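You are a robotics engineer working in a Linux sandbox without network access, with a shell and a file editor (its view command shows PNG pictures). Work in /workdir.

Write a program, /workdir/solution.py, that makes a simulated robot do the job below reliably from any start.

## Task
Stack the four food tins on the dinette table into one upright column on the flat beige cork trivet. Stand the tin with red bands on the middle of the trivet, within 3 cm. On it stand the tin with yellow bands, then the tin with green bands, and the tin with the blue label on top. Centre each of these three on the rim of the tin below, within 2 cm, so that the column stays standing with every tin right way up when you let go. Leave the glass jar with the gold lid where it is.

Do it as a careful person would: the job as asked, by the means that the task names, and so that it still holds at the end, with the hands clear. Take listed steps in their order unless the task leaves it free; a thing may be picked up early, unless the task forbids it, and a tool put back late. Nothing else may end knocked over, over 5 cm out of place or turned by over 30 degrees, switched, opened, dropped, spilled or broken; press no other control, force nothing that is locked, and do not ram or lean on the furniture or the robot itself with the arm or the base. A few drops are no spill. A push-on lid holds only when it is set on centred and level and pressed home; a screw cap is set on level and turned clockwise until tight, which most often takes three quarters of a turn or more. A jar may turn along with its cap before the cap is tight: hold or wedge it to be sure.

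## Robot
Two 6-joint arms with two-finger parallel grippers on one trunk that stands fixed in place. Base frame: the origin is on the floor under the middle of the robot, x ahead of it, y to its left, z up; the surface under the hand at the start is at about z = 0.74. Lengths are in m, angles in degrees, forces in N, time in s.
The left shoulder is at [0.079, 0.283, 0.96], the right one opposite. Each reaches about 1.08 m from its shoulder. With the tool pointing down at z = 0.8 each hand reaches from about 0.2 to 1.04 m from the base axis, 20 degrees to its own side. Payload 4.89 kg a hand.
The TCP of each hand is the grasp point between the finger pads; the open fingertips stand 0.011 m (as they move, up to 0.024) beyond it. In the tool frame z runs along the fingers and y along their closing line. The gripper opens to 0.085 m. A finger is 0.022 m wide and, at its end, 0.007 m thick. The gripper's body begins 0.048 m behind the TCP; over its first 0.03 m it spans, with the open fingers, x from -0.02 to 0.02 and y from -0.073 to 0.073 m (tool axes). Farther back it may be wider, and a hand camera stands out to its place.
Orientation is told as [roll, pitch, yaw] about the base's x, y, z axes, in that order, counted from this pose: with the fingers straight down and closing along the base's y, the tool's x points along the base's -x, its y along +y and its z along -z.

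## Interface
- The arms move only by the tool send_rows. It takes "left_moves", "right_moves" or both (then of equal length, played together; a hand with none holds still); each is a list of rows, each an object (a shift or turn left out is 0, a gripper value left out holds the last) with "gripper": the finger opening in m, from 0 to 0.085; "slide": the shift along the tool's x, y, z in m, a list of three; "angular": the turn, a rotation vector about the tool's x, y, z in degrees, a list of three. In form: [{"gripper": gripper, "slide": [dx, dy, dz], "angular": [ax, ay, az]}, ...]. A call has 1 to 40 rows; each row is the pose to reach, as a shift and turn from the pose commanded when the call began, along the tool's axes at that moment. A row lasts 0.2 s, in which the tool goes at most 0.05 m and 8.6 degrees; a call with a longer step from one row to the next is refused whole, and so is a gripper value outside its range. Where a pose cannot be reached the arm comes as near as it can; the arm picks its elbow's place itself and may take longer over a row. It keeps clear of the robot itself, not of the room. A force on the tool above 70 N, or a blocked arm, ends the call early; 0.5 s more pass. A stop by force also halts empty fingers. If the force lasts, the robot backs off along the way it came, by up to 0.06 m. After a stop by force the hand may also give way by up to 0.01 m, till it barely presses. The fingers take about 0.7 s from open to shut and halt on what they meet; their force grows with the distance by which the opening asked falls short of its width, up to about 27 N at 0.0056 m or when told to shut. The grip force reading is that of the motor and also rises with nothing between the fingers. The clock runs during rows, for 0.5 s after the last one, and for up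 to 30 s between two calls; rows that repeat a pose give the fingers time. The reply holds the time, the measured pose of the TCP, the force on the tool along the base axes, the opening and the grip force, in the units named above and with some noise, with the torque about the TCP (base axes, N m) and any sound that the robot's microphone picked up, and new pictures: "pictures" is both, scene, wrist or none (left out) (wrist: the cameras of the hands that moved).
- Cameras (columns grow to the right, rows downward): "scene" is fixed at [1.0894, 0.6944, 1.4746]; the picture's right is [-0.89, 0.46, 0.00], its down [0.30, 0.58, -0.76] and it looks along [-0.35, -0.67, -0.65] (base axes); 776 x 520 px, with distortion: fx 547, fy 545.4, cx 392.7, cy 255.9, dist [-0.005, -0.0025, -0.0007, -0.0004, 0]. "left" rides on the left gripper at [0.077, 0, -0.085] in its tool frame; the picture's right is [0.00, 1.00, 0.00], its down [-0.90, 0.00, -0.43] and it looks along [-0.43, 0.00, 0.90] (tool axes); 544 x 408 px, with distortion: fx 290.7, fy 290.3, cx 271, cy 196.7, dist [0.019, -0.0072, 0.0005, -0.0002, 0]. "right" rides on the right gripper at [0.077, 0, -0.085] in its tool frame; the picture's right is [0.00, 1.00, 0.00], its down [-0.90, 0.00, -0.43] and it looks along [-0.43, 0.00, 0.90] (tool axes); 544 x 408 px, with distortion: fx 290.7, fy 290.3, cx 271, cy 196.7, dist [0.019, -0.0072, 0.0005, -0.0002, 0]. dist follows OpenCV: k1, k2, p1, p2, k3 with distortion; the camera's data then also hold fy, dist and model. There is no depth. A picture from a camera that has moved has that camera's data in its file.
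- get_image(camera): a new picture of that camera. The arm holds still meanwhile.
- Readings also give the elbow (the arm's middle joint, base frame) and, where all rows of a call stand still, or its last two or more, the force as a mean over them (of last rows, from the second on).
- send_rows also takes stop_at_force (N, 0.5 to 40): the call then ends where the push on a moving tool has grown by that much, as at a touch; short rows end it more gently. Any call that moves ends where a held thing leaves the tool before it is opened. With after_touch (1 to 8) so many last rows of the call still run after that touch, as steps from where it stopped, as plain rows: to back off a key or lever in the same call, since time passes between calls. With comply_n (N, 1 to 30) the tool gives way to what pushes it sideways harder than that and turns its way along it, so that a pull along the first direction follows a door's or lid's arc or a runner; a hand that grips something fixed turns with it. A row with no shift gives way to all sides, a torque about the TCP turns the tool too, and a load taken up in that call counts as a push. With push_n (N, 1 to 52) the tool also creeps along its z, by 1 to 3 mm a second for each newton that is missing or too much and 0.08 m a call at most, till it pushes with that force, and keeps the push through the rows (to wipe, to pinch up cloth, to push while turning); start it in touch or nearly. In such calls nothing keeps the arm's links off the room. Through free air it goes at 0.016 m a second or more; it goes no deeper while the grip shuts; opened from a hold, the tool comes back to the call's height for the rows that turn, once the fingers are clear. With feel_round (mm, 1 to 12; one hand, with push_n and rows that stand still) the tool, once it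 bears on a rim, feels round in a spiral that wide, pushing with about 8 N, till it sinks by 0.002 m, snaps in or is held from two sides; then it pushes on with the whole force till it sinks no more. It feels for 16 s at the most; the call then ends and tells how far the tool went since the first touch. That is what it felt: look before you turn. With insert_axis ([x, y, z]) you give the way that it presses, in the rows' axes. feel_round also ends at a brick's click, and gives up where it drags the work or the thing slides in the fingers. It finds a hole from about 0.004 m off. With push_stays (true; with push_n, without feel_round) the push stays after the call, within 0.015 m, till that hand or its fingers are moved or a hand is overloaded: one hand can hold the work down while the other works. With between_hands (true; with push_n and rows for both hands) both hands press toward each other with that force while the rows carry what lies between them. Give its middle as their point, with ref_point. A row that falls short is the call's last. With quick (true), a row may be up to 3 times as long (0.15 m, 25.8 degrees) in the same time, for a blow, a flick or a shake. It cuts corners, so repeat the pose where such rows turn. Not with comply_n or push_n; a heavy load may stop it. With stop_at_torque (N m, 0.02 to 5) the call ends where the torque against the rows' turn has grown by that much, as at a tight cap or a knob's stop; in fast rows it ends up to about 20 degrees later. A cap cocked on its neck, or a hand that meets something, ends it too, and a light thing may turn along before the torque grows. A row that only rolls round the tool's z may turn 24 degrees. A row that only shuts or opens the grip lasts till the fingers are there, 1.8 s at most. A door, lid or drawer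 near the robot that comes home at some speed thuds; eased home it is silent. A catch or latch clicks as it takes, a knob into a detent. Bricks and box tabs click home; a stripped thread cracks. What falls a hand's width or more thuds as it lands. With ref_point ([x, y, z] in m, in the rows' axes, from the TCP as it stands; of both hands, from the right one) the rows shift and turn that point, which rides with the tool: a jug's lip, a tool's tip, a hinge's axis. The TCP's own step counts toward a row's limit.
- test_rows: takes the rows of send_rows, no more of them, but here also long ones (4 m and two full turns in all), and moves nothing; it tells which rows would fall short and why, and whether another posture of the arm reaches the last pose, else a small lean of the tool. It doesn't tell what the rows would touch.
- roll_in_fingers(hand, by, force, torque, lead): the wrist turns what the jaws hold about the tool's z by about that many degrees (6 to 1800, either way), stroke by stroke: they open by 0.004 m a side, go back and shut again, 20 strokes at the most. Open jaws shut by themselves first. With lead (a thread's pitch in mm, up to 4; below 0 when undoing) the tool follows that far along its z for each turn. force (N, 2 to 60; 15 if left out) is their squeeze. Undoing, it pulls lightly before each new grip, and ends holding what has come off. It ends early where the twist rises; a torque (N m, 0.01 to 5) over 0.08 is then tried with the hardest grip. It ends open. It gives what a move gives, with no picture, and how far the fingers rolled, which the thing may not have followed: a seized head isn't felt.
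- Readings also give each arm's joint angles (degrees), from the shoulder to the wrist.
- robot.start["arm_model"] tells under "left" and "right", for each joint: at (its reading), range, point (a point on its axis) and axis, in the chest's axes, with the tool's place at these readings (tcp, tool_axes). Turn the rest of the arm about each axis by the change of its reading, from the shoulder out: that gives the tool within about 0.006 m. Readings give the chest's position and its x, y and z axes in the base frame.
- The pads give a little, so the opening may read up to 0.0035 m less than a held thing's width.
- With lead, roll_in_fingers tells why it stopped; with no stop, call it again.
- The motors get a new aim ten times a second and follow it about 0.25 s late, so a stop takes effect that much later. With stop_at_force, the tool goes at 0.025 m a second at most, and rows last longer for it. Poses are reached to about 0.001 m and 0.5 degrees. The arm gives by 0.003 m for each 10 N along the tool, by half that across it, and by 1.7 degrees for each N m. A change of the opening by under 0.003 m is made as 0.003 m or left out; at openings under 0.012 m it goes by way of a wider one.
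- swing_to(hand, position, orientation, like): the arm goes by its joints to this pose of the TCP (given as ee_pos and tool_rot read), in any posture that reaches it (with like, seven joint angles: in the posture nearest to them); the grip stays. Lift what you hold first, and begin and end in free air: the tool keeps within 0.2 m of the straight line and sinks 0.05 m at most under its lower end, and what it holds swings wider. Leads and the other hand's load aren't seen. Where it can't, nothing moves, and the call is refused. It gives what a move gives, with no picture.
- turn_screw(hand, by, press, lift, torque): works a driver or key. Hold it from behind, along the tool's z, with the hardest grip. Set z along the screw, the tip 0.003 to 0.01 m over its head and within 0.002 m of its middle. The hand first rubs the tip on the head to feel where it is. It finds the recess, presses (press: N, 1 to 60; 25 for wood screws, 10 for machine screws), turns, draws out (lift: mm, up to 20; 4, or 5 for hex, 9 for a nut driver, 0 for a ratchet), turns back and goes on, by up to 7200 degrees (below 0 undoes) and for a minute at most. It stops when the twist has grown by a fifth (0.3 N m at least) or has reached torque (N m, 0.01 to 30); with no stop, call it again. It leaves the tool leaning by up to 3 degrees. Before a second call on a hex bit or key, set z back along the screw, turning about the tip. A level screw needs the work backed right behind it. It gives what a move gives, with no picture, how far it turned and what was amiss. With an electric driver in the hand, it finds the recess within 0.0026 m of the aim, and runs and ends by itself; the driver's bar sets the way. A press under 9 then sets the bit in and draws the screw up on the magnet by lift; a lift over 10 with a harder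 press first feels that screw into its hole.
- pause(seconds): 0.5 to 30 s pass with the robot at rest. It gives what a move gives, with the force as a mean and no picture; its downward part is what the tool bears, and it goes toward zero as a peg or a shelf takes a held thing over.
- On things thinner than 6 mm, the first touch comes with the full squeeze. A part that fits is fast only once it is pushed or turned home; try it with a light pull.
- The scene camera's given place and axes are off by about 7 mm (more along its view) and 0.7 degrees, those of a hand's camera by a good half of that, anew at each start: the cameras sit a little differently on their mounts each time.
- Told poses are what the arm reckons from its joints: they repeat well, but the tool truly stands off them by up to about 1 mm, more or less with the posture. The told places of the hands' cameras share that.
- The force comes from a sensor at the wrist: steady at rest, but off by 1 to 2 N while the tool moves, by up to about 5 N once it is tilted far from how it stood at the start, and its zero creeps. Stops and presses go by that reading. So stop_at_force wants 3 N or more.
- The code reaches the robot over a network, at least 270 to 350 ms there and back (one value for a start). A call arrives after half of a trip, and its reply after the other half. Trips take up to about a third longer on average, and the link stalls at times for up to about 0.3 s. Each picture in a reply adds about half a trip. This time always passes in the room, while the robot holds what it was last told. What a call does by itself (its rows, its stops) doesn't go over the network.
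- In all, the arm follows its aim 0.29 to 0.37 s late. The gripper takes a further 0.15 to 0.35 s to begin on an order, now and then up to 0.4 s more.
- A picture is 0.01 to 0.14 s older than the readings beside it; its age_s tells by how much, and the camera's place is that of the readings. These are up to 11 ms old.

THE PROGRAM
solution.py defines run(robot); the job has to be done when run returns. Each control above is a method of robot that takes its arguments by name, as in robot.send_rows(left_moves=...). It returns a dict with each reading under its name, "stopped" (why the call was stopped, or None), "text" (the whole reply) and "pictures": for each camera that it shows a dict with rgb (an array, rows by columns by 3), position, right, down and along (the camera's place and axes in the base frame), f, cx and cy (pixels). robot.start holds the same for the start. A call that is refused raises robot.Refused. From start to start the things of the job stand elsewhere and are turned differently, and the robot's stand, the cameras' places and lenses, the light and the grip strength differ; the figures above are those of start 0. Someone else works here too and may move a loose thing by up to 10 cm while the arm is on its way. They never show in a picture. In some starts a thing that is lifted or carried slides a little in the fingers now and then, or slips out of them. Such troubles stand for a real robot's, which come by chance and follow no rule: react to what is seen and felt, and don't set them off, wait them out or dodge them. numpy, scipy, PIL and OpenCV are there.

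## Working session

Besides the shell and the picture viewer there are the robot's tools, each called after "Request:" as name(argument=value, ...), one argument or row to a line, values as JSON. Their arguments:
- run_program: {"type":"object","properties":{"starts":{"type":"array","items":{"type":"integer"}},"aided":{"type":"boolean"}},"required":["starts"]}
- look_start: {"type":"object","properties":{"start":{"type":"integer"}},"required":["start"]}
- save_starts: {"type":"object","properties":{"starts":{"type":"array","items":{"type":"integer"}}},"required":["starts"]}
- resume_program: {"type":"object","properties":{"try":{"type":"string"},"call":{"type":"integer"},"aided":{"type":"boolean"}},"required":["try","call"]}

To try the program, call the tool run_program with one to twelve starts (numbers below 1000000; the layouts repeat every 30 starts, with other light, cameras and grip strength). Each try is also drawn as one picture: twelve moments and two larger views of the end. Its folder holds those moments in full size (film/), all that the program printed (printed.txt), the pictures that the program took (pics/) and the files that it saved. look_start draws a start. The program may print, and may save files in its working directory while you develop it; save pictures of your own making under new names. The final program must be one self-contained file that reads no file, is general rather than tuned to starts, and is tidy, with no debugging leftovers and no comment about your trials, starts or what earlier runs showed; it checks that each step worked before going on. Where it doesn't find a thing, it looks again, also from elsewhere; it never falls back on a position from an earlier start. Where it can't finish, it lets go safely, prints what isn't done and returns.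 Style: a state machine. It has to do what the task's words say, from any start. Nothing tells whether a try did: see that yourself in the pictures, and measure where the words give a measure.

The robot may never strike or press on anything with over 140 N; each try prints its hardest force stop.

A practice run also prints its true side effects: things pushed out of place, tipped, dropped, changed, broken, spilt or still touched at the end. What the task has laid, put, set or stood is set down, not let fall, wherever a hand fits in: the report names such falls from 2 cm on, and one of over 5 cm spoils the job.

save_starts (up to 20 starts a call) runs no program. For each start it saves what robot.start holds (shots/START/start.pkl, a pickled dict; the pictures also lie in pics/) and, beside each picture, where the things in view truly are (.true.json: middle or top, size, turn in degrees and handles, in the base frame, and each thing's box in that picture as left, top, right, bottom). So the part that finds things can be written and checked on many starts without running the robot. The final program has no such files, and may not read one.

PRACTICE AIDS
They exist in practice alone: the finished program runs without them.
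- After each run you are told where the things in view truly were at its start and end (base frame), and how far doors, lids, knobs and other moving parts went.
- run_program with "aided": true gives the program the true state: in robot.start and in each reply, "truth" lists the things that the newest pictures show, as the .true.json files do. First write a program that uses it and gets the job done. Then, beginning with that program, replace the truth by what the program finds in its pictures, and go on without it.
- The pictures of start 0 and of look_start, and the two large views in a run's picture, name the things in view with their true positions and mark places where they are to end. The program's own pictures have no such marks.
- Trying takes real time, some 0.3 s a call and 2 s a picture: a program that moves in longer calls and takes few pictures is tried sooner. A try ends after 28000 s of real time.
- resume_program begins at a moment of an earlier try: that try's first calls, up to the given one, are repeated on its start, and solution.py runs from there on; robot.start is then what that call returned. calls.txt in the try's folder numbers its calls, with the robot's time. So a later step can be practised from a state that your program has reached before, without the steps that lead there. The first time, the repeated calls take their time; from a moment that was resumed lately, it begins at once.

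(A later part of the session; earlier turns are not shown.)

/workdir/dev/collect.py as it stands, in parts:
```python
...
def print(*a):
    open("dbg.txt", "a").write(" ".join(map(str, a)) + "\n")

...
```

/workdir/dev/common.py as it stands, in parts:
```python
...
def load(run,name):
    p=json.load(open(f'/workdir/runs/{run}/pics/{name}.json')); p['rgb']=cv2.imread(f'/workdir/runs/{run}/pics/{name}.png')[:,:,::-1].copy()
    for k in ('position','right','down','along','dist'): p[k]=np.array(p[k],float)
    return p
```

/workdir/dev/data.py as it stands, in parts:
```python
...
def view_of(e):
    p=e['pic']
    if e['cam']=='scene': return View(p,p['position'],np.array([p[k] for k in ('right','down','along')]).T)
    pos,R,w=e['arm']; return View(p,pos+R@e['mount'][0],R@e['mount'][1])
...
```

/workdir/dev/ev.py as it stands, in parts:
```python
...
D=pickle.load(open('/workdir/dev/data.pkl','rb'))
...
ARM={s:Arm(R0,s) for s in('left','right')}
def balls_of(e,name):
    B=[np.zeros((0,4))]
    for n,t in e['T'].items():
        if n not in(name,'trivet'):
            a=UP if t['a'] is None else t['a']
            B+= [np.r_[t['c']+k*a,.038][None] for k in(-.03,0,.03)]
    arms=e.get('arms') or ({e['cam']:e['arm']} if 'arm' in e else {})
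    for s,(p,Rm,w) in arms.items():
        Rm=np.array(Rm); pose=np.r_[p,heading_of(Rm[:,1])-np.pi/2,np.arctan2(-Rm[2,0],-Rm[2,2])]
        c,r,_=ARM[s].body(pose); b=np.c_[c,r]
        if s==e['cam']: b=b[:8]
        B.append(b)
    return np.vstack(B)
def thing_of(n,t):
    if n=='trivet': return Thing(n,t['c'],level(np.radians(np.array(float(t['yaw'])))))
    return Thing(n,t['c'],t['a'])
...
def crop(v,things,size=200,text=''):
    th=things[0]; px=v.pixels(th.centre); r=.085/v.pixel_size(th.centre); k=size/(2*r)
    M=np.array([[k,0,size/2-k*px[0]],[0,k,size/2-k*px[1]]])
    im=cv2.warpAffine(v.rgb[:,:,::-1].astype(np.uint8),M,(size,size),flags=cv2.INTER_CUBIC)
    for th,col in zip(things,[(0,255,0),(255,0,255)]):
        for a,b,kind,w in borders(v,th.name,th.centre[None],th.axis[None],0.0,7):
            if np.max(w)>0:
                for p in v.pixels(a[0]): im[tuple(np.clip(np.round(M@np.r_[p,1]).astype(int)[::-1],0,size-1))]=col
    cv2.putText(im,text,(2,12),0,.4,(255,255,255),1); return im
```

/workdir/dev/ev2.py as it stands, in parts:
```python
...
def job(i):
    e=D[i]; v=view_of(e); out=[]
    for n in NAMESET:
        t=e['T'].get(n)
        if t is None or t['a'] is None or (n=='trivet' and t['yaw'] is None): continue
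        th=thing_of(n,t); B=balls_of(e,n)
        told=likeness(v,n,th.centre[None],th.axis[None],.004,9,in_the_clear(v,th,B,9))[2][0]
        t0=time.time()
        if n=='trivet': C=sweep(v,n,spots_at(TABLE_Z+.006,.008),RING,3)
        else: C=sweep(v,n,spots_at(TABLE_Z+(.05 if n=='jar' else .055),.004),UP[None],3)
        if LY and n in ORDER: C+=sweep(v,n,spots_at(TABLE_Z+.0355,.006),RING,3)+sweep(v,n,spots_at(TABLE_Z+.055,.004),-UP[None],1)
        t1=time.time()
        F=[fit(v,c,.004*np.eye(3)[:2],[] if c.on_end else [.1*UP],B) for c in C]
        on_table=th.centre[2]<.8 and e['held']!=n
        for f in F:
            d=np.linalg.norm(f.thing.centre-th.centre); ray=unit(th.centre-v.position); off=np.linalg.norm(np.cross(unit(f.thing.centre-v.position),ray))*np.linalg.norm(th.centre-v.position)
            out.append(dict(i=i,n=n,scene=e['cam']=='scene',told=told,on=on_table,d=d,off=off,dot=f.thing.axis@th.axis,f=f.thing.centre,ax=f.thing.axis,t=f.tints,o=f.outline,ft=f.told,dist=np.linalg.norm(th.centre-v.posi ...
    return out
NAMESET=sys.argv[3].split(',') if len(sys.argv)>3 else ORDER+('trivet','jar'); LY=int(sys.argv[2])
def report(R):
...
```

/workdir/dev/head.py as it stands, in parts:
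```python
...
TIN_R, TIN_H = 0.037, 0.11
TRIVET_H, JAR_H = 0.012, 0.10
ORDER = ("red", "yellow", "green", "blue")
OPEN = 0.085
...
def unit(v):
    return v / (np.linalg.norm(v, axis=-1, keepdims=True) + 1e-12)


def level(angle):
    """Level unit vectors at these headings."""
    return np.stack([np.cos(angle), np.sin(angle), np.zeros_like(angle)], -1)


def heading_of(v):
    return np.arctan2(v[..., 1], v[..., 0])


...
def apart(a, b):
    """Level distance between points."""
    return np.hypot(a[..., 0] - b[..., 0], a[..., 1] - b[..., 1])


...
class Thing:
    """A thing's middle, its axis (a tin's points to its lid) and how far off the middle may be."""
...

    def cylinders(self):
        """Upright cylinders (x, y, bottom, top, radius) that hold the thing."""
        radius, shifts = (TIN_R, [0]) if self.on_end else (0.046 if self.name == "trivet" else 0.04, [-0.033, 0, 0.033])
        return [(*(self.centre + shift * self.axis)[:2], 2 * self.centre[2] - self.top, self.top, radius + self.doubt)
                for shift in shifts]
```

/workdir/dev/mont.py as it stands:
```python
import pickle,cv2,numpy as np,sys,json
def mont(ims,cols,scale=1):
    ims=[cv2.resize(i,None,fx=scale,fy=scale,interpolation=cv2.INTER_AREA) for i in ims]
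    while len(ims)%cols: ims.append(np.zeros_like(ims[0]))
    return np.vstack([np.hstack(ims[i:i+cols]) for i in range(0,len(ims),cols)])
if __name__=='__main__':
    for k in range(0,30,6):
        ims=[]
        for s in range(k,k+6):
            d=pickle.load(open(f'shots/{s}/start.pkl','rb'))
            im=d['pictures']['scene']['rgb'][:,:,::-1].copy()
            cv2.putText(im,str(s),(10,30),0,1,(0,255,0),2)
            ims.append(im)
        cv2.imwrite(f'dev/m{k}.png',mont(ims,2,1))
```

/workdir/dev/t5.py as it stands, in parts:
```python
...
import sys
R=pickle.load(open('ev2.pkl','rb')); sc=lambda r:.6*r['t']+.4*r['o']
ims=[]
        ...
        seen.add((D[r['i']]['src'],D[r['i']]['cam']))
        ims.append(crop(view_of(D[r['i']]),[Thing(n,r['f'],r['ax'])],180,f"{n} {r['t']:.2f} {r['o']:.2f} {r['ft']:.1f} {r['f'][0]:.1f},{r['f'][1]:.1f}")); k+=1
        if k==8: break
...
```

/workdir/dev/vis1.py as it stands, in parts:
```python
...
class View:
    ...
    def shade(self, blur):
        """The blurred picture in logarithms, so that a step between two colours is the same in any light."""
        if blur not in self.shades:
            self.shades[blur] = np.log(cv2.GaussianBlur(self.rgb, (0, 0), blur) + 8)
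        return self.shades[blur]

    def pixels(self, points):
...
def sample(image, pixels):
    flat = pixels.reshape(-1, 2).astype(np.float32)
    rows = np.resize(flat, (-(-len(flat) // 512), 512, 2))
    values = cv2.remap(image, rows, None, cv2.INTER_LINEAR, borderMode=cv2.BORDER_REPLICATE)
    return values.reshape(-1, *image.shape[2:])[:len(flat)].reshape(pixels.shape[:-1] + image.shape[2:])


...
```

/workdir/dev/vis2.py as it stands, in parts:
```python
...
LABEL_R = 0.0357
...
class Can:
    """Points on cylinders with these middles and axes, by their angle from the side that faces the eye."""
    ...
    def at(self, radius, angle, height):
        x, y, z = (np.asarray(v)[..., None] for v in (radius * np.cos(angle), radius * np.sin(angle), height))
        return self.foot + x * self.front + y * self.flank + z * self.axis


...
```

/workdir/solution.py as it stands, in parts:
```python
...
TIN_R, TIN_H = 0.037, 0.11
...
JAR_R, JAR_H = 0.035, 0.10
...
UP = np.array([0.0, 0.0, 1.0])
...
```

View /workdir/dev/a.png

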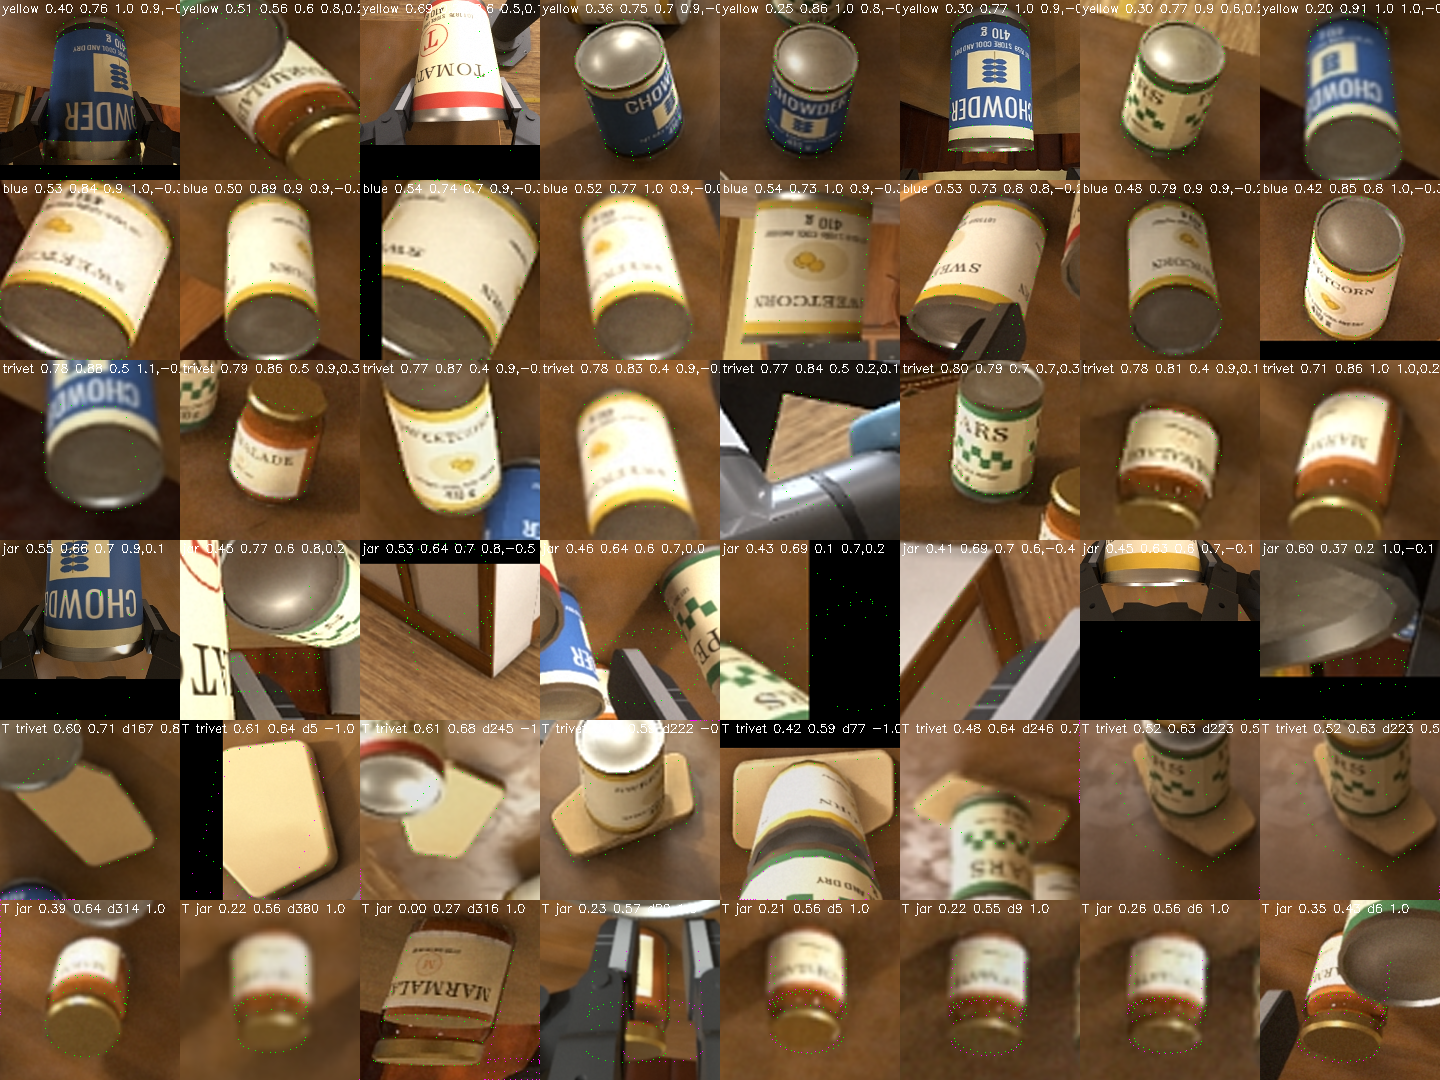

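```bash
cd /workdir/dev && cat > t6.py <<'EOF'
from ev import *
import collections
R=pickle.load(open('ev1.pkl','rb'))
S=collections.defaultdict(list); ims=[]
for x in R:
    i,n=x[:2]
    if x[9]<.7: continue
    e=D[i]; v=view_of(e); th=thing_of(n,e['T'][n]); d=unit((th.centre-v.position)*[1,1,0])
    c=th.centre+x[5]*d+x[6]*np.cross(UP,d)
    L=lambda P:sample(v.shade(.7),v.pixels(P))[0]
    f=lambda q:np.median(np.c_[q.mean(-1),q[:,0]-q[:,1],q[:,1]-q[:,2]],0)
    cat='scene' if x[2] else 'wrist'
    sh=np.linspace(-1,1,9)
    if n=='jar':
        can=Can(c[None],UP[None],v.position,JAR_H); fr=.8*can.limb*sh
        lid=L(can.at(.02,np.pi+2*sh[None],.1)); tab=L(can.at(.04,np.pi+1.2*sh[None],.1))
        S[cat,'lid-table'].append(f(lid-tab)); S[cat,'lid'].append(f(lid))
        for h in(.004,.010,.02,.04,.055,.06,.065,.07,.075,.08,.085,.09,.095):
            S[cat,f'h{h:.3f}-lid'].append(f(L(can.at(.034 if h<.08 else .031,fr,h))-lid))
        if x[4]<.36 and len(ims)<12 and i%3==0: ims.append(crop(v,[Thing(n,c)],330))
    elif n=='trivet':
        P=(c+[0,0,.006]+np.outer(sh*.05,th.axis))[None]; q=L(P); S[cat,'trivet'].append(f(q))
    else:
        can=Can(c[None],th.axis[None],v.position,TIN_H); fr=.8*can.limb*sh
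        q=np.vstack([L(can.at(LABEL_R,fr,h)) for h in(.02,.05,.088)]); S[cat,n+' R-B'].append(np.percentile(q[:,0]-q[:,2],[25,50,75]))
for k in sorted(S):
    a=np.array(S[k]); print(k,len(a),*[np.round(np.percentile(a,q,axis=0),2) for q in(3,50,97)])
cv2.imwrite('a.png',mont(ims,4))
EOF
python3 t6.py
```

```text
('scene', 'blue R-B') 142 [-0.67 -0.55 -0.33] [-0.37 -0.14  0.06] [-0.08  0.18  0.36]
('scene', 'green R-B') 147 [0.12 0.4  0.47] [0.37 0.53 0.61] [0.63 0.68 0.75]
('scene', 'h0.004-lid') 142 [-1.53 -0.08 -0.39] [-0.87  0.1  -0.2 ] [-0.11  0.14 -0.08]
('scene', 'h0.010-lid') 142 [-1.36 -0.08 -0.41] [-0.72  0.07 -0.27] [ 0.18  0.19 -0.01]
('scene', 'h0.020-lid') 142 [-1.25 -0.16 -0.51] [ 0.1  -0.02 -0.3 ] [ 0.79  0.21 -0.13]
('scene', 'h0.040-lid') 142 [-1.41 -0.15 -0.43] [ 0.21 -0.02 -0.26] [0.88 0.37 0.37]
('scene', 'h0.055-lid') 142 [-1.35 -0.15 -0.44] [ 0.12 -0.01 -0.27] [0.74 0.4  0.36]
('scene', 'h0.060-lid') 142 [-1.26 -0.16 -0.52] [ 0.07  0.05 -0.32] [0.84 0.42 0.35]
('scene', 'h0.065-lid') 142 [-1.22 -0.15 -0.54] [-0.22  0.17 -0.15] [0.71 0.42 0.27]
('scene', 'h0.070-lid') 142 [-1.22  0.08 -0.29] [-0.53  0.28  0.03] [0.22 0.42 0.26]
('scene', 'h0.075-lid') 142 [-1.31  0.25  0.07] [-0.58  0.34  0.2 ] [-0.07  0.4   0.36]
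('scene', 'h0.080-lid') 142 [-1.72  0.28  0.18] [-0.64  0.33  0.32] [-0.19  0.43  0.42]
('scene', 'h0.085-lid') 142 [-1.7   0.25  0.2 ] [-0.71  0.3   0.32] [-0.19  0.41  0.48]
('scene', 'h0.090-lid') 142 [-1.48  0.11  0.13] [-0.76  0.21  0.35] [-0.21  0.34  0.53]
('scene', 'h0.095-lid') 142 [-1.16 -0.02 -0.11] [-0.37  0.07  0.13] [0.28 0.22 0.43]
('scene', 'lid') 142 [4.27 0.13 0.48] [4.52 0.25 0.66] [5.2  0.35 0.8 ]
('scene', 'lid-table') 142 [-0.11 -0.15  0.04] [ 0.26 -0.11  0.16] [ 0.79 -0.01  0.32]
('scene', 'red R-B') 137 [0.17 0.44 0.51] [0.49 0.58 0.67] [0.69 0.76 0.79]
('scene', 'trivet') 117 [4.78 0.15 0.33] [5.16 0.19 0.37] [5.34 0.27 0.5 ]
('scene', 'yellow R-B') 152 [0.11 0.28 0.35] [0.4  0.46 0.56] [0.51 0.61 0.74]
('wrist', 'blue R-B') 84 [-0.81 -0.75 -0.37] [-0.61 -0.33 -0.09] [-0.22  0.03  0.33]
('wrist', 'green R-B') 117 [-0.    0.03  0.16] [0.12 0.25 0.44] [0.43 0.52 0.67]
('wrist', 'h0.004-lid') 61 [-1.23 -0.18 -0.6 ] [-0.18  0.07 -0.14] [0.42 0.3  0.21]
('wrist', 'h0.010-lid') 61 [-1.19 -0.22 -0.7 ] [ 0.21 -0.02 -0.35] [0.89 0.33 0.41]
('wrist', 'h0.020-lid') 61 [-0.93 -0.35 -0.76] [ 0.84 -0.22 -0.48] [1.27 0.27 0.16]
('wrist', 'h0.040-lid') 61 [-0.78 -0.36 -0.74] [ 0.92 -0.25 -0.46] [1.29 0.31 0.23]
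('wrist', 'h0.055-lid') 61 [-0.76 -0.34 -0.75] [ 0.89 -0.24 -0.48] [1.15 0.33 0.24]
('wrist', 'h0.060-lid') 61 [-0.71 -0.35 -0.81] [ 1.01 -0.22 -0.52] [1.26 0.33 0.24]
('wrist', 'h0.065-lid') 61 [-0.72 -0.31 -0.75] [ 0.9  -0.14 -0.49] [1.29 0.33 0.29]
('wrist', 'h0.070-lid') 61 [-0.82 -0.02 -0.4 ] [ 0.46  0.1  -0.19] [0.83 0.4  0.39]
('wrist', 'h0.075-lid') 61 [-0.96  0.13 -0.06] [0.01 0.23 0.18] [0.41 0.48 0.5 ]
('wrist', 'h0.080-lid') 61 [-1.09  0.08  0.  ] [-0.15  0.23  0.17] [0.08 0.47 0.53]
('wrist', 'h0.085-lid') 61 [-1.14  0.09 -0.1 ] [-0.2   0.2   0.15] [0.02 0.42 0.56]
('wrist', 'h0.090-lid') 61 [-1.04 -0.01 -0.11] [-0.17  0.09  0.11] [0.19 0.3  0.54]
('wrist', 'h0.095-lid') 61 [-0.61 -0.11 -0.3 ] [ 0.11 -0.02 -0.01] [0.54 0.15 0.3 ]
('wrist', 'lid') 61 [4.03 0.06 0.23] [4.27 0.33 0.71] [5.37 0.39 0.98]
('wrist', 'lid-table') 61 [-0.21 -0.22 -0.16] [ 0.03 -0.05  0.13] [0.57 0.02 0.36]
('wrist', 'red R-B') 99 [-0.    0.08  0.29] [0.14 0.33 0.55] [0.45 0.68 0.79]
('wrist', 'trivet') 75 [4.83 0.05 0.26] [5.22 0.18 0.37] [5.44 0.27 0.5 ]
('wrist', 'yellow R-B') 109 [0.   0.05 0.22] [0.18 0.26 0.36] [0.39 0.5  0.65]
```

View /workdir/dev/a.png

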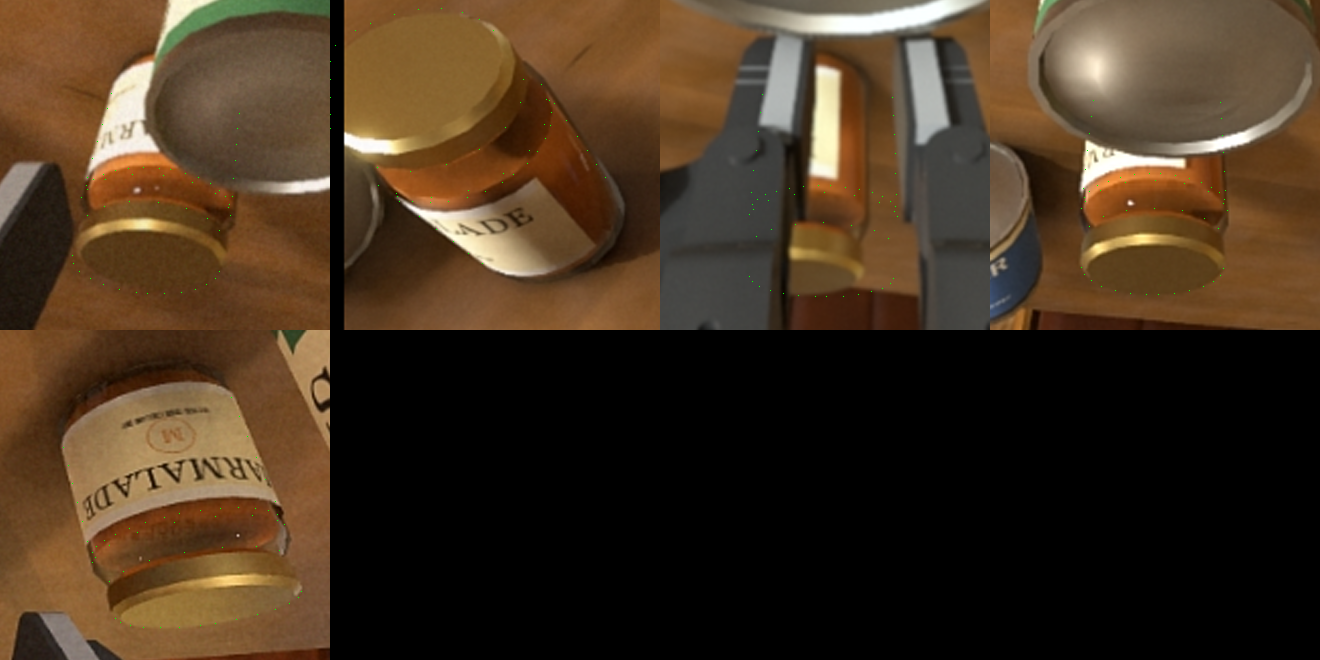

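```bash
cd /workdir/dev && cp vis1.py vis1_old.py && cp vis2.py vis2_old.py && cat > vis1.py <<'EOF'

# ---------------------------------------------------------------- cameras

CAMERA_AT = np.array([0.077, 0.0, -0.085])
CAMERA_AXES = unit(np.array([[0, 1, 0], [-0.903, 0, -0.43], [-0.43, 0, 0.903]])).T
# Edges of one open finger's pad, in the tool's axes: (from, to, weight, bounds its pale side).
PAD_EDGES = [((0.011, 0.0439, -0.0256), (0.011, 0.0439, 0.0067), 1.0, True),
             ((0.011, 0.0492, -0.0026), (0.011, 0.0492, -0.0256), 1.0, True),
             ((0.011, 0.0492, -0.0266), (0.011, 0.0439, -0.0266), 0.4, False),
             ((0.007, 0.0492, -0.0265), (0.007, 0.0439, -0.0265), 0.4, True),
             ((0.008, 0.0429, 0.0117), (0.008, 0.0482, 0.0117), 0.4, False),
             ((-0.0105, 0.0425, -0.0246), (-0.0105, 0.0425, 0.0057), 0.7, False)]


class View:
    """One picture with its camera. error is how far off the camera's place (m) and aim (rad) may be."""

    def __init__(self, picture, position, axes, error=(0.002, 0.01)):
        self.position, self.axes, self.error = np.asarray(position, float), axes, error
        self.focal = np.array([picture["f"], picture.get("fy", picture["f"])], np.float32)
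        self.middle = np.array([picture["cx"], picture["cy"]], np.float32)
        self.dist = [float(term) for term in picture.get("dist", np.zeros(4))[:4]]
        self.rgb = np.asarray(picture["rgb"], np.float32)
        self.layers = np.dstack([self.shade(0.7), self.rgb[..., 0]])
        self.veil([])

    def shade(self, blur):
        """The blurred picture in logarithms, so that a step between two colours is the same in any light."""
        return np.log(cv2.GaussianBlur(self.rgb, (0, 0), blur) + 8)

    def project(self, points):
        """Pixels and depths."""
        local = ((points - self.position) @ self.axes).astype(np.float32)
        depth = np.maximum(local[..., 2], 1e-4)
        x, y = (local[..., 0] / depth).clip(-3, 3), (local[..., 1] / depth).clip(-3, 3)
        k1, k2, p1, p2 = self.dist
        r2 = np.minimum(x * x + y * y, 2)
        gain = 1 + r2 * (k1 + k2 * r2)
        return np.stack([x * gain + 2 * p1 * x * y + p2 * (r2 + 2 * x * x),
                         y * gain + 2 * p2 * x * y + p1 * (r2 + 2 * y * y)], -1) * self.focal + self.middle, depth

    def veil(self, solids):
        """Count what lies behind these convex solids (each a set of points) as hidden."""
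        depths = np.full(self.rgb.shape[:2], 3, np.float32)
        for pixels, depth in sorted(map(self.project, solids), key=lambda solid: -solid[1].mean()):
            if depth.min() > 0.005:
                cv2.fillConvexPoly(depths, cv2.convexHull(pixels.round().astype(np.int32)), float(depth.mean()))
        depths[[0, -1]] = depths[:, [0, -1]] = 0
        self.layers[..., 3] = depths

    def probe(self, points):
        """The points' pixels and colours, and whether they are in sight."""
        pixels, depth = self.project(points)
        values = sample(self.layers, pixels)
        return pixels, values[..., :3], (values[..., 3] > depth) & (depth > 0.005)

    def distance(self, point):
        return np.linalg.norm(point - self.position)


def sample(image, pixels):
    flat = pixels.reshape(-1, 2)
    rows = np.resize(flat, (-(-len(flat) // 512), 512, 2))
    values = cv2.remap(image, rows, None, cv2.INTER_LINEAR, borderMode=cv2.BORDER_REPLICATE)
    return values.reshape(-1, image.shape[2])[:len(flat)].reshape(*pixels.shape[:-1], -1)


def climb(score, start, spans, stages, count=120):
    """The parameters round start with the best score(candidates, stage), narrowing down stage by stage."""
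    random, best = np.random.default_rng(0), np.array(start, float)
    spread = np.diag(np.asarray(spans, float))
    for stage in stages:
        trials = best + np.vstack([np.zeros(len(best)), random.normal(size=(count, len(best))) @ spread])
        elite = trials[np.argsort(-score(trials, stage))[:count // 12]]
        best, away = elite[0], elite - elite[0]
        spread = np.linalg.cholesky(0.7 * away.T @ away / len(elite) + 0.06 * spread.T @ spread).T
    return best


def camera_mount(picture):
    """A hand camera's true place and axes on its tool, from where it shows the open fingers."""
    view = View(picture, CAMERA_AT, CAMERA_AXES)
    edges = [np.linspace(a, b, 9)[::side] * [1, side, 1] for side in (-1, 1) for a, b, _, _ in PAD_EDGES]
    weights, pale = (np.tile([edge[k] for edge in PAD_EDGES], 2)[:, None] for k in (2, 3))

    def turns(trials):
        return Rotation.from_rotvec(np.outer(trials[:, 3], CAMERA_AXES[:, 2])).as_matrix()

    def score(trials, blur):
        seen = (np.array(edges) - CAMERA_AT - trials[:, None, None, :3]) @ turns(trials)[:, None] + CAMERA_AT
        pixels, shade = view.project(seen)[0], view.shade(blur)
        middle = (pixels[..., 1:, :] + pixels[..., :-1, :]) / 2
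        across = unit(np.diff(pixels, axis=-2))[..., ::-1] * np.float32([blur, -blur])
        step = sample(shade, middle - across) - sample(shade, middle + across)
        step = np.where(pale, step.mean(-1), np.linalg.norm(step, axis=-1) / 1.7)
        return (np.tanh(step / 0.4) * weights).mean((1, 2))

    coarse = np.array(list(itertools.product(*[np.linspace(-0.011, 0.011, 19)] * 3, [0])))
    best = climb(score, coarse[score(coarse, 2).argmax()], [0.001, 0.001, 0.001, 0.007], [2, 1, 1, 1, 1, 1])
    return CAMERA_AT + best[:3], turns(best[None])[0] @ CAMERA_AXES
EOF
cat > vis2.py <<'EOF'


# ---------------------------------------------------------------- finding things
# A thing is known by its marks: (inner points, outer points, kind, weight). A kind from
# STEPS is a change of colour from the outer to the inner point, one from HUES is the inner
# point's own colour. Colours are logarithms of (red / green, green / blue).

STEPS = {"red": (0.36, 0.05), "yellow": (0.07, 0.36), "green": (-0.16, 0.13), "blue": (-0.2, -0.26),
         "gold": (-0.08, 0.14), "orange": (0.24, 0.18)}
HUES = {"blue label": (-0.2, -0.2, 0.45), "pale label": (0.12, 0.24, 0.4), "cork": (0.17, 0.37, 0.25),
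        "marmalade": (0.57, 0.88, 0.4), "lid": (0.27, 0.7, 0.3)}
LABEL_R = 0.0357
TOP_BAND, LOW_BAND = (0.094, 0.1026), (0.0055, 0.0118)


class Can:
    """Points on cylinders with these middles and axes, by their angle from the side that faces the eye."""

    def __init__(self, centre, axis, eye, height):
        self.foot, self.axis = (centre - height / 2 * axis)[:, None], axis[:, None]
        self.rise = ((eye - centre) * axis).sum(-1)[:, None]
        aside = eye - centre - self.rise * axis
        self.front = unit(aside)[:, None]
        self.flank = np.cross(self.axis, self.front)
        self.limb = np.arccos(np.minimum(TIN_R / (np.linalg.norm(aside, axis=-1) + 1e-9), 1))[:, None]

    def at(self, radius, angle, height):
        x, y, z = (np.asarray(v)[..., None] for v in (radius * np.cos(angle), radius * np.sin(angle), height))
        return self.foot + x * self.front + y * self.flank + z * self.axis

    def far_rim(self, side, share):
        return np.pi + side * (np.pi - self.limb) * (0.5 + 0.45 * share)


def tin_marks(name, centre, axis, eye, reach, share):
    can = Can(centre, axis, eye, TIN_H)
    front, thin = 0.85 * can.limb * share, min(reach, 0.003)

    def ring(height, step, kind, weight, radius=LABEL_R):
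        return can.at(radius, front, height + step), can.at(radius, front, height - step), kind, weight

    def flank(side, kind, weight):
        angle, height = side * can.limb, 0.053 + 0.037 * share
        return can.at(LABEL_R - reach, angle, height), can.at(LABEL_R + reach, angle, height), kind, weight

    if name == "blue":
        yield from (ring(TOP_BAND[0], -reach, name, 1.0), ring(TOP_BAND[0], reach, "bright", 0.4),
                    ring(TOP_BAND[1], -reach, "bright", 0.2), ring(LOW_BAND[1], reach, name, 0.7),
                    ring(LOW_BAND[1], thin, "bright", 0.3), flank(-1, name, 0.5), flank(1, name, 0.5))
    else:
        yield from (ring(TOP_BAND[0], reach, name, 1.0), ring(TOP_BAND[0], -reach, "bright", 0.3),
                    ring(TOP_BAND[1], -reach, name, 0.8), ring(LOW_BAND[1], -thin, name, 0.6),
                    ring(LOW_BAND[1], thin, "bright", 0.3), ring(LOW_BAND[0], thin, name, 0.4))
    for height in (0.02, 0.056, 0.086):
        yield ring(height, 0.003, "blue label" if name == "blue" else "pale label", 0.5)
    yield from (flank(-1, "edge", 0.5), flank(1, "edge", 0.5),
                ring(TIN_H, -reach, "edge", 0.3, TIN_R), ring(0, reach, "edge", 0.2, TIN_R))
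    end, open_to_view = TIN_H * (can.rise > 0), np.abs(can.rise) > TIN_H / 2
    for angle in (can.far_rim(-1, share), can.far_rim(1, share)):
        yield can.at(TIN_R - reach, angle, end), can.at(TIN_R + reach, angle, end), "edge", 0.6 * open_to_view


def jar_marks(name, centre, axis, eye, reach, share):
    can = Can(centre, axis, eye, JAR_H)
    front, lid, body = 0.8 * can.limb * share, 0.032, 0.034
    shoulder, top = can.at(body, front, 0.076), can.at(0.018, np.pi + 2 * share + 0 * front, JAR_H)
    yield from ((shoulder, top, "marmalade", 1.2), (shoulder, top, "orange", 0.8), (top, shoulder, "lid", 0.8))
    yield can.at(body, front, 0.067 + reach), can.at(body, front, 0.067 - reach), "edge", 0.5
    yield can.at(lid, front, 0.087 + reach), can.at(lid, front, 0.087 - reach), "gold", 0.3
    for side in (-1, 1):
        inner, outer = (can.at(lid + step, can.far_rim(side, share), JAR_H) for step in (-reach, reach))
        yield from ((inner, outer, "gold", 0.4), (inner, outer, "edge", 0.3))
        inner, outer = (can.at(body + step, side * can.limb, 0.042 + 0.03 * share) for step in (-reach, reach))
        yield inner, outer, "edge", 0.5


def trivet_marks(name, centre, axis, eye, reach, share):
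    plane, middle = np.stack([axis, np.cross(UP, axis)], 1), (centre + TRIVET_H / 2 * UP)[:, None]
    for a, b in zip(TRIVET_CORNERS, np.roll(TRIVET_CORNERS, -1, 0)):
        edge = middle + ((a + b) / 2 + np.outer(0.4 * share, b - a)) @ plane
        out = (unit(b - a)[::-1] * [1, -1] @ plane)[:, None]
        inner, outer, within = edge - reach * out, edge + reach * out, edge - 0.012 * out
        yield from ((inner, outer, "bright", 0.6), (inner, outer, "edge", 0.4), (within, outer, "cork", 0.3),
                    (within, edge + 0.012 * out, "bright", 0.3), (within, (edge + 3 * middle) / 4, "even", 0.3))


def marks(view, name, centre, axis, reach, count):
    model = {"trivet": trivet_marks, "jar": jar_marks}.get(name, tin_marks)
    return model(name, centre, axis, view.position, reach, np.linspace(-1, 1, count) * (count > 1))


def evidence(view, inner, outer, kind):
    """How well each pair of points shows its mark (-1 to 1), and how well the picture can tell (0 to 1)."""
    (near, colour, seen), (far, other, also_seen) = view.probe(inner), view.probe(outer)
    step = colour if kind in HUES else colour - other
    warm, sunny = step[..., 0] - step[..., 1], step[..., 1] - step[..., 2]
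    if kind in HUES:
        u, v, width = HUES[kind]
        strength = 2 - 2 * np.hypot(warm - u, sunny - v) / width
    elif kind in STEPS:
        u, v = STEPS[kind]
        strength = np.maximum((warm * u + sunny * v - 0.7 * np.abs(warm * v - sunny * u)) / (u * u + v * v), -0.25)
    elif kind == "bright":
        strength = step.mean(-1) / 0.4
    else:
        strength = np.linalg.norm(step, axis=-1) / 0.5
        strength = strength if kind == "edge" else 1.5 - 4 * strength
    return np.tanh(strength), seen * also_seen * np.minimum(np.linalg.norm(near - far, axis=-1) / 2, 1)


def likeness(view, name, centre, axis, reach, count=9):
    """For each candidate: how well it fits the picture (up to 1), and the share of it that can be told."""
    sums = np.zeros((3, 3, len(centre)))
    for inner, outer, kind, weight in marks(view, name, centre, axis, reach, count):
        shown, told = evidence(view, inner, outer, kind)
        group = 0 if kind == "edge" else 1 if kind in HUES or kind == "even" else 2
        sums[group] += [(weight * part).mean(-1) for part in (told * shown, told, np.ones_like(told))]
    outline, hues, steps = sums[:, 0] / (0.85 * sums[:, 1] + 0.15 * sums[:, 2])
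    score = (0.4 * outline + 0.6 * steps) * (0.6 + 0.4 * np.minimum(hues / 0.5, 1).clip(-1.5))
    return score, sums[:, 1].sum(0) / sums[:, 2].sum(0)


@dataclass
class Sighting:
    thing: Thing
    score: float
    told: float


def fit(view, thing, shifts, turns=()):
    """Fit a thing to a picture, letting it shift by about these vectors and turn by about these."""
    shifts, turns = np.reshape(shifts, (-1, 3)), np.reshape(turns, (-1, 3))
    distance, free = view.distance(thing.centre), len(shifts) + len(turns)
    pixel = distance / view.focal[0]

    def place(trials):
        turn = Rotation.from_rotvec(trials[:, len(shifts):] @ turns)
        return thing.centre + trials[:, :len(shifts)] @ shifts, turn.apply(thing.axis)

    def score(trials, reach):
        return likeness(view, thing.name, *place(trials), reach)[0] - 0.003 * (trials ** 2).sum(1)

    stages = np.geomspace(0.004, min(1.3 * pixel, 0.004), 2 + free)
    centre, axis = place(climb(score, np.zeros(free), np.ones(free), stages, 60 * free)[None])
    (score,), (told,) = likeness(view, thing.name, centre, axis, np.clip(2 * pixel, 0.002, 0.004))
    doubt = (view.error[0] + view.error[1] * distance) / np.sqrt(max(told, 0.05))
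    return Sighting(Thing(thing.name, centre[0], axis[0], doubt), score, told)


def sweep(view, name, spots, axes, count):
    """The best few candidates, well apart, among all these spots with all these axes."""
    spots = spots[view.probe(spots)[2] | view.probe(spots + 0.04 * UP)[2]]
    if not len(spots):
        return []
    centre, axis = np.repeat(spots, len(axes), 0), np.tile(axes, (len(spots), 1))
    first = np.prod(evidence(view, *next(marks(view, name, centre, axis, 0.004, 1))[:3]), 0)[:, 0]
    keep = np.argsort(-first)[:np.clip((first > 0.15).sum(), 1, 20000)]
    for columns, quota in ((2, 2000), (5, 300)):
        keep = keep[np.argsort(-likeness(view, name, centre[keep], axis[keep], 0.004, columns)[0])[:quota]]
    found = []
    while len(keep) and len(found) < count:
        found.append(Thing(name, centre[keep[0]], axis[keep[0]]))
        keep = keep[(apart(centre[keep], centre[keep[0]]) > 0.025) | (axis[keep] @ axis[keep[0]] < 0)]
    return found


def spots_at(height, step, low=(0.25, -0.6), high=(1.25, 0.6)):
    x, y = np.meshgrid(np.arange(low[0], high[0], step), np.arange(low[1], high[1], step))
    return np.stack([x.ravel(), y.ravel(), np.full(x.size, height)], 1)
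EOF
python3 - <<'EOF'
s=open('head.py').read()
s=s.replace('ORDER = (','TRIVET_CORNERS = np.array([[-0.070, -0.025], [0.018, -0.042], [0.072, -0.015], [0.066, 0.033], [-0.052, 0.038]])\nORDER = (')
s=s.replace('''    def cylinders(self):''','''    def hull(self):
        """Points on the two rims of a tin or the jar."""
        across = unit(np.cross(self.axis, UP + [0.3, 0, 0]))
        rim = TIN_R * level(np.arange(12) * np.pi / 6)[:, :2] @ [across, np.cross(self.axis, across)]
        half = (JAR_H if self.name == "jar" else TIN_H) / 2 * self.axis
        return np.vstack([self.centre + rim + half, self.centre + rim - half])

    def cylinders(self):''')
open('head.py','w').write(s)
s=open('ev.py').read()
a=s.index('def balls_of'); b=s.index('def thing_of')
s=s[:a]+'''SPHERE=unit(np.array([p for p in itertools.product((-1,0,1),repeat=3) if any(p)],float))
def solids_of(e,name):
    B=[Thing(n,t['c'],UP if t['a'] is None else t['a']).hull() for n,t in e['T'].items() if n not in(name,'trivet')]
    arms=e.get('arms') or ({e['cam']:e['arm']} if 'arm' in e else {})
    for s,(p,Rm,w) in arms.items():
        Rm=np.array(Rm); pose=np.r_[p,heading_of(Rm[:,1])-np.pi/2,np.arctan2(-Rm[2,0],-Rm[2,2])]
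        c,r,_=ARM[s].body(pose); k=8 if s==e['cam'] else 99
        B+=[x+q*SPHERE for x,q in zip(c[:k],r[:k])]
    return B
'''+s[b:]
s=s.replace("px=v.pixels(th.centre); r=.085/v.pixel_size(th.centre)","px=v.project(th.centre)[0]; r=.085*v.focal[0]/v.distance(th.centre)").replace("borders(","marks(").replace("v.pixels(a[0])","v.project(a[0])[0]").replace("if np.max(w)>0:","if np.max(w)>0 and kind=='edge':")
open('ev.py','w').write(s)
s=open('data.py').read()
s=s.replace("('right','down','along')]).T)","('right','down','along')]).T,(0.008,0.014))")
open('data.py','w').write(s)
s=open('ev2.py').read()
s=s.replace("B=balls_of(e,n)\n        told=likeness(v,n,th.centre[None],th.axis[None],.004,9,in_the_clear(v,th,B,9))[2][0]","v.veil(solids_of(e,n) if VEIL or n not in ORDER else solids_of(dict(e,T={}),n))\n        told=likeness(v,n,th.centre[None],th.axis[None],.004)[1][0]\n        if not VEIL and n in ORDER: v.veil(solids_of(e,n)); told=likeness(v,n,th.centre[None],th.axis[None],.004)[1][0]; v.veil(solids_of(dict(e,T={}),n))")
s=s.replace("[.1*UP],B)","[.1*UP])").replace("t=f.tints,o=f.outline,","s=f.score,").replace("sc=lambda r:.6*r['t']+.4*r['o']","sc=lambda r:r['s']").replace("LY=int(sys.argv[2])","LY=int(sys.argv[2]); VEIL=LY")
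open('ev2.py','w').write(s)
s=open('t5.py').read()
s=s.replace("sc=lambda r:.6*r['t']+.4*r['o']","sc=lambda r:r['s']").replace("{r['t']:.2f} {r['o']:.2f}","{r['s']:.2f}")
open('t5.py','w').write(s)
EOF
export OMP_NUM_THREADS=1 OPENBLAS_NUM_THREADS=1; python3 ev2.py 4 0 && python3 t5.py yellow,blue,trivet,jar trivet,jar,green
```

```text
152.83323669433594 3239 [0.15857645 0.10681447]
red    scene        n= 41 first 1.00 true 0.52 0.54 0.66 false 0.26 0.33 0.40 0.40
red    far          n= 29 first 0.97 true 0.39 0.45 0.63 false 0.28 0.37 0.40 0.43
red    near         n=  2 first 1.00 true 0.76 0.76 0.78 false 0.23 0.33 0.39 0.40
yellow scene        n= 46 first 0.98 true 0.44 0.47 0.60 false 0.34 0.42 0.47 0.48
yellow far          n= 27 first 0.96 true 0.19 0.46 0.60 false 0.35 0.39 0.42 0.51
yellow near         n=  5 first 0.80 true 0.04 0.21 0.57 false 0.23 0.35 0.37 0.37
green  scene        n= 51 first 1.00 true 0.37 0.48 0.56 false 0.22 0.33 0.48 0.50
green  far          n= 30 first 1.00 true 0.37 0.43 0.55 false 0.26 0.33 0.41 0.45
green  near         n=  5 first 1.00 true 0.45 0.45 0.74 false 0.14 0.22 0.29 0.31
blue   scene        n= 59 first 1.00 true 0.37 0.41 0.60 false 0.18 0.24 0.29 0.30
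blue   far          n= 27 first 1.00 true 0.46 0.51 0.74 false 0.23 0.34 0.43 0.50
blue   near         n=  7 first 1.00 true 0.81 0.81 0.83 false 0.19 0.33 0.42 0.44
trivet scene        n= 58 first 0.95 true 0.00 0.83 0.93 false 0.52 0.59 0.69 0.79
trivet far          n= 36 first 0.92 true 0.00 0.73 0.94 false 0.45 0.62 0.65 0.65
trivet near         n=  2 first 0.00 true 0.00 0.00 0.00 false 0.41 0.52 0.57 0.62
jar    scene        n= 73 first 1.00 true 0.49 0.52 0.57 false 0.32 0.36 0.37 0.41
jar    far          n= 32 first 0.88 true 0.00 0.02 0.49 false 0.27 0.39 0.44 0.44
jar    near         n=  4 first 1.00 true 0.34 0.35 0.39 false 0.22 0.28 0.31 0.32
```

View /workdir/dev/a.png

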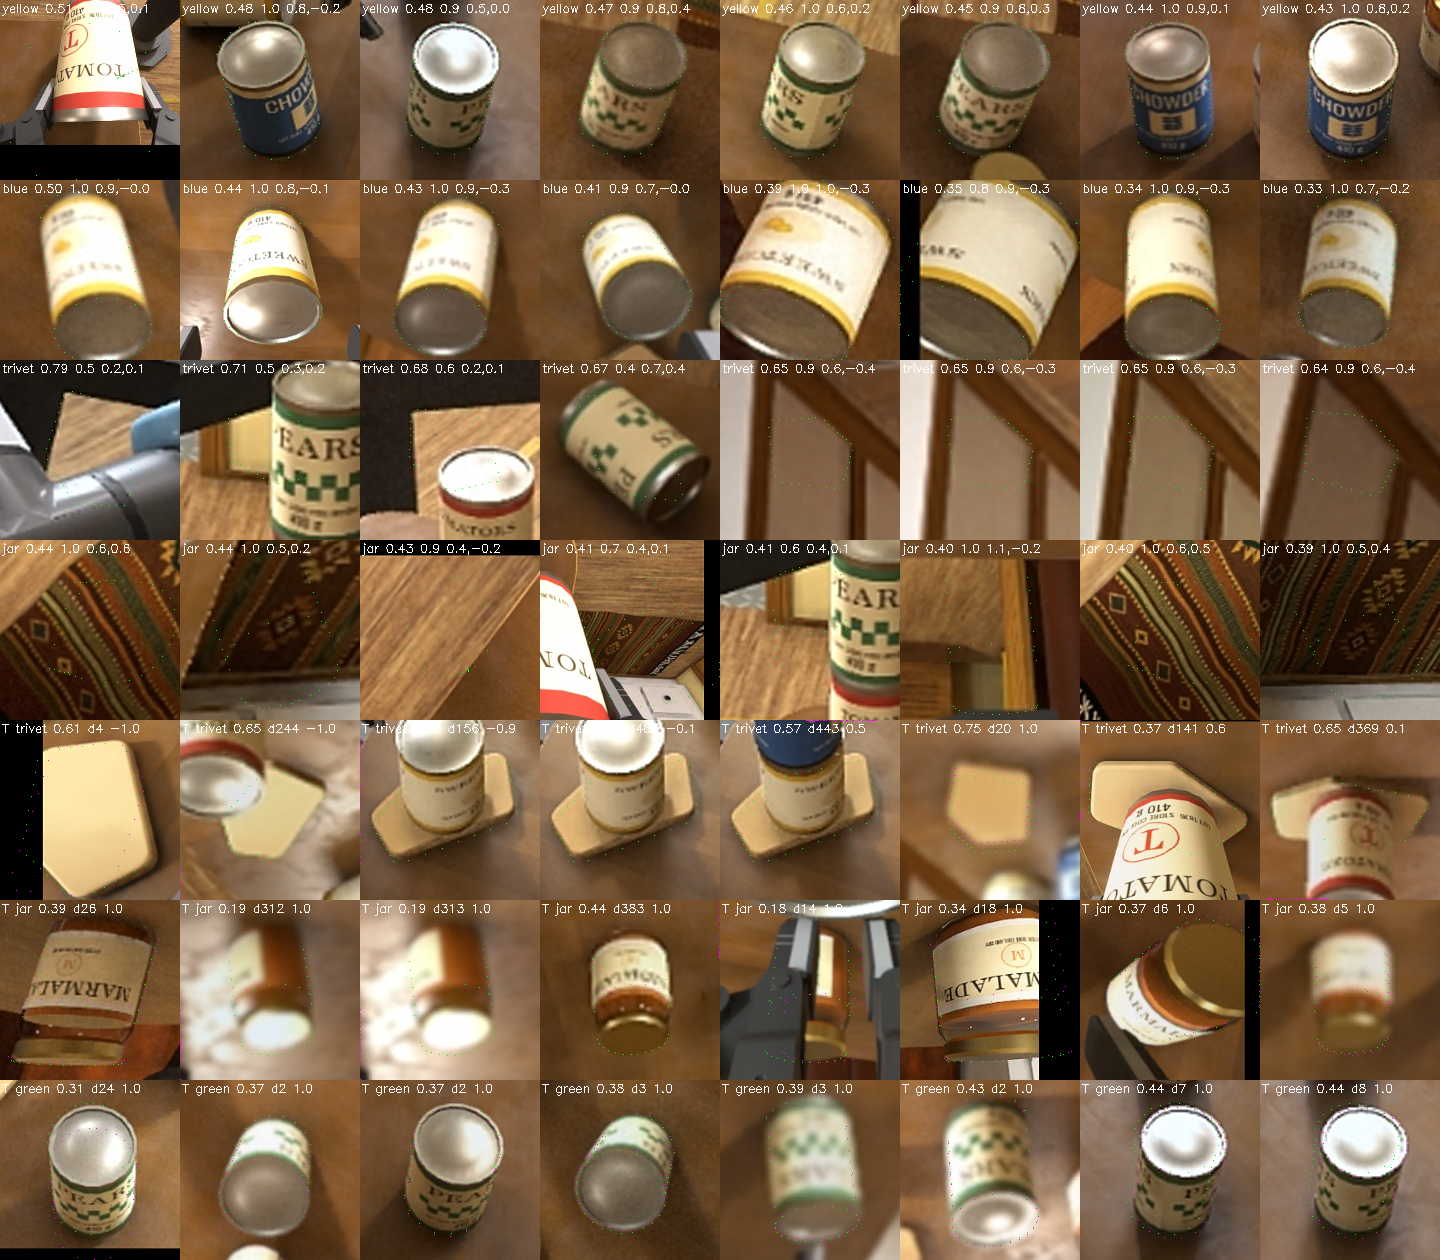

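```bash
cd /workdir/dev && cat > ev3.py <<'EOF'
from ev import *
from multiprocessing import Pool
import sys
def fine(v,th,reach,shifts,turns):
    shifts, turns = np.reshape(shifts, (-1, 3)), np.reshape(turns, (-1, 3)); free=len(shifts)+len(turns)
    def place(trials):
        turn = Rotation.from_rotvec(trials[:, len(shifts):] @ turns)
        return th.centre + trials[:, :len(shifts)] @ shifts, turn.apply(th.axis)
    sc=lambda t,r: likeness(v,th.name,*place(t),r)[0]-.003*(t**2).sum(1)
    b=climb(sc,np.zeros(free),np.ones(free),np.geomspace(.003,reach,3+free),60*free)
    return sc(b[None],reach)[0]
def job(i):
    e=D[i]; out=[]
    if e['cam']=='scene': return out
    v=view_of(e)
    for n,t in e['T'].items():
        if n not in ORDER or t['a'] is None or n==e['held']: continue
        th=thing_of(n,t); d=v.distance(th.centre)
        if d>.45: continue
        v.veil(solids_of(e,n)); told=likeness(v,n,th.centre[None],th.axis[None],.003)[1][0]
        if told<.45: continue
        r=[]
        for sg in(1,-1):
            r.append([fine(v,Thing(n,th.centre,sg*th.axis),q,.003*np.eye(3),[] if th.on_end else [.05*UP]) for q in(.0008,.0013,.002)])
        out.append((i,n,th.on_end,d,told,np.array(r[0])-r[1],r[0]))
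    return out
if __name__=='__main__':
    with Pool(2) as p: R=sum(p.map(job,range(len(D)),4),[])
    pickle.dump(R,open('ev3.pkl','wb'))
    for up in(True,False):
        for lo,hi in((0,.22),(.22,.32),(.32,.45)):
            for n in ORDER:
                a=np.array([x[5] for x in R if x[2]==up and lo<x[3]<=hi and x[1]==n])
                if len(a): print('end' if up else 'lying',hi,n,len(a),'right',np.round((a>0).mean(0),2),'med',np.round(np.median(a,0),3),'min',np.round(a.min(0),3))
EOF
export OMP_NUM_THREADS=1 OPENBLAS_NUM_THREADS=1; time python3 ev3.py
```

```text
end 0.22 red 20 right [0.95 1.   1.  ] med [0.095 0.094 0.076] min [-0.031  0.007  0.024]
end 0.22 yellow 27 right [0.59 0.81 0.85] med [0.003 0.031 0.031] min [-0.055 -0.047 -0.017]
end 0.22 green 28 right [0.89 1.   1.  ] med [0.059 0.079 0.076] min [-0.012  0.019  0.037]
end 0.22 blue 19 right [0.95 1.   1.  ] med [0.139 0.202 0.232] min [-0.021  0.022  0.078]
end 0.32 red 8 right [1. 1. 1.] med [0.016 0.036 0.06 ] min [0.002 0.006 0.026]
end 0.32 yellow 15 right [0.2  0.53 0.93] med [-0.008  0.004  0.029] min [-0.039 -0.025 -0.009]
end 0.32 green 15 right [0.87 1.   1.  ] med [0.021 0.046 0.072] min [-0.005  0.003  0.02 ]
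end 0.32 blue 17 right [1. 1. 1.] med [0.104 0.129 0.164] min [0.013 0.035 0.078]
end 0.45 red 17 right [0.76 0.82 0.94] med [0.012 0.026 0.044] min [-0.009 -0.015 -0.003]
end 0.45 yellow 13 right [0.62 0.92 0.92] med [0.021 0.047 0.032] min [-0.016 -0.008 -0.006]
end 0.45 green 24 right [0.92 0.96 1.  ] med [0.057 0.083 0.063] min [-0.016 -0.005  0.004]
end 0.45 blue 16 right [0.81 0.88 0.94] med [0.119 0.17  0.199] min [-0.046 -0.052 -0.009]
lying 0.22 red 10 right [1. 1. 1.] med [0.153 0.132 0.09 ] min [0.071 0.078 0.067]
lying 0.22 yellow 10 right [1. 1. 1.] med [0.102 0.114 0.089] min [0.    0.006 0.014]
lying 0.22 green 11 right [0.82 1.   1.  ] med [0.166 0.131 0.087] min [-0.011  0.013  0.031]
lying 0.22 blue 4 right [1. 1. 1.] med [0.16  0.233 0.275] min [0.09  0.193 0.241]
lying 0.32 red 1 right [1. 1. 0.] med [ 0.043  0.02  -0.013] min [ 0.043  0.02  -0.013]
lying 0.32 yellow 5 right [0.8 1.  1. ] med [0.031 0.047 0.074] min [-0.003  0.02   0.039]
lying 0.32 green 5 right [0.8 0.6 0. ] med [ 0.045  0.007 -0.041] min [-0.009 -0.028 -0.054]
lying 0.32 blue 1 right [1. 1. 1.] med [0.179 0.148 0.14 ] min [0.179 0.148 0.14 ]
lying 0.45 red 1 right [0. 0. 0.] med [-0.009 -0.027 -0.039] min [-0.009 -0.027 -0.039]
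lying 0.45 yellow 5 right [0.2 0.6 0.4] med [-0.003  0.001 -0.002] min [-0.032 -0.041 -0.031]
lying 0.45 green 2 right [0.  0.5 1. ] med [-0.006  0.001  0.024] min [-0.007 -0.003  0.016]
lying 0.45 blue 8 right [1. 1. 1.] med [0.07  0.123 0.148] min [0.011 0.022 0.06 ]
real	0m59.696s
user	1m40.044s
sys	0m0.641s
```

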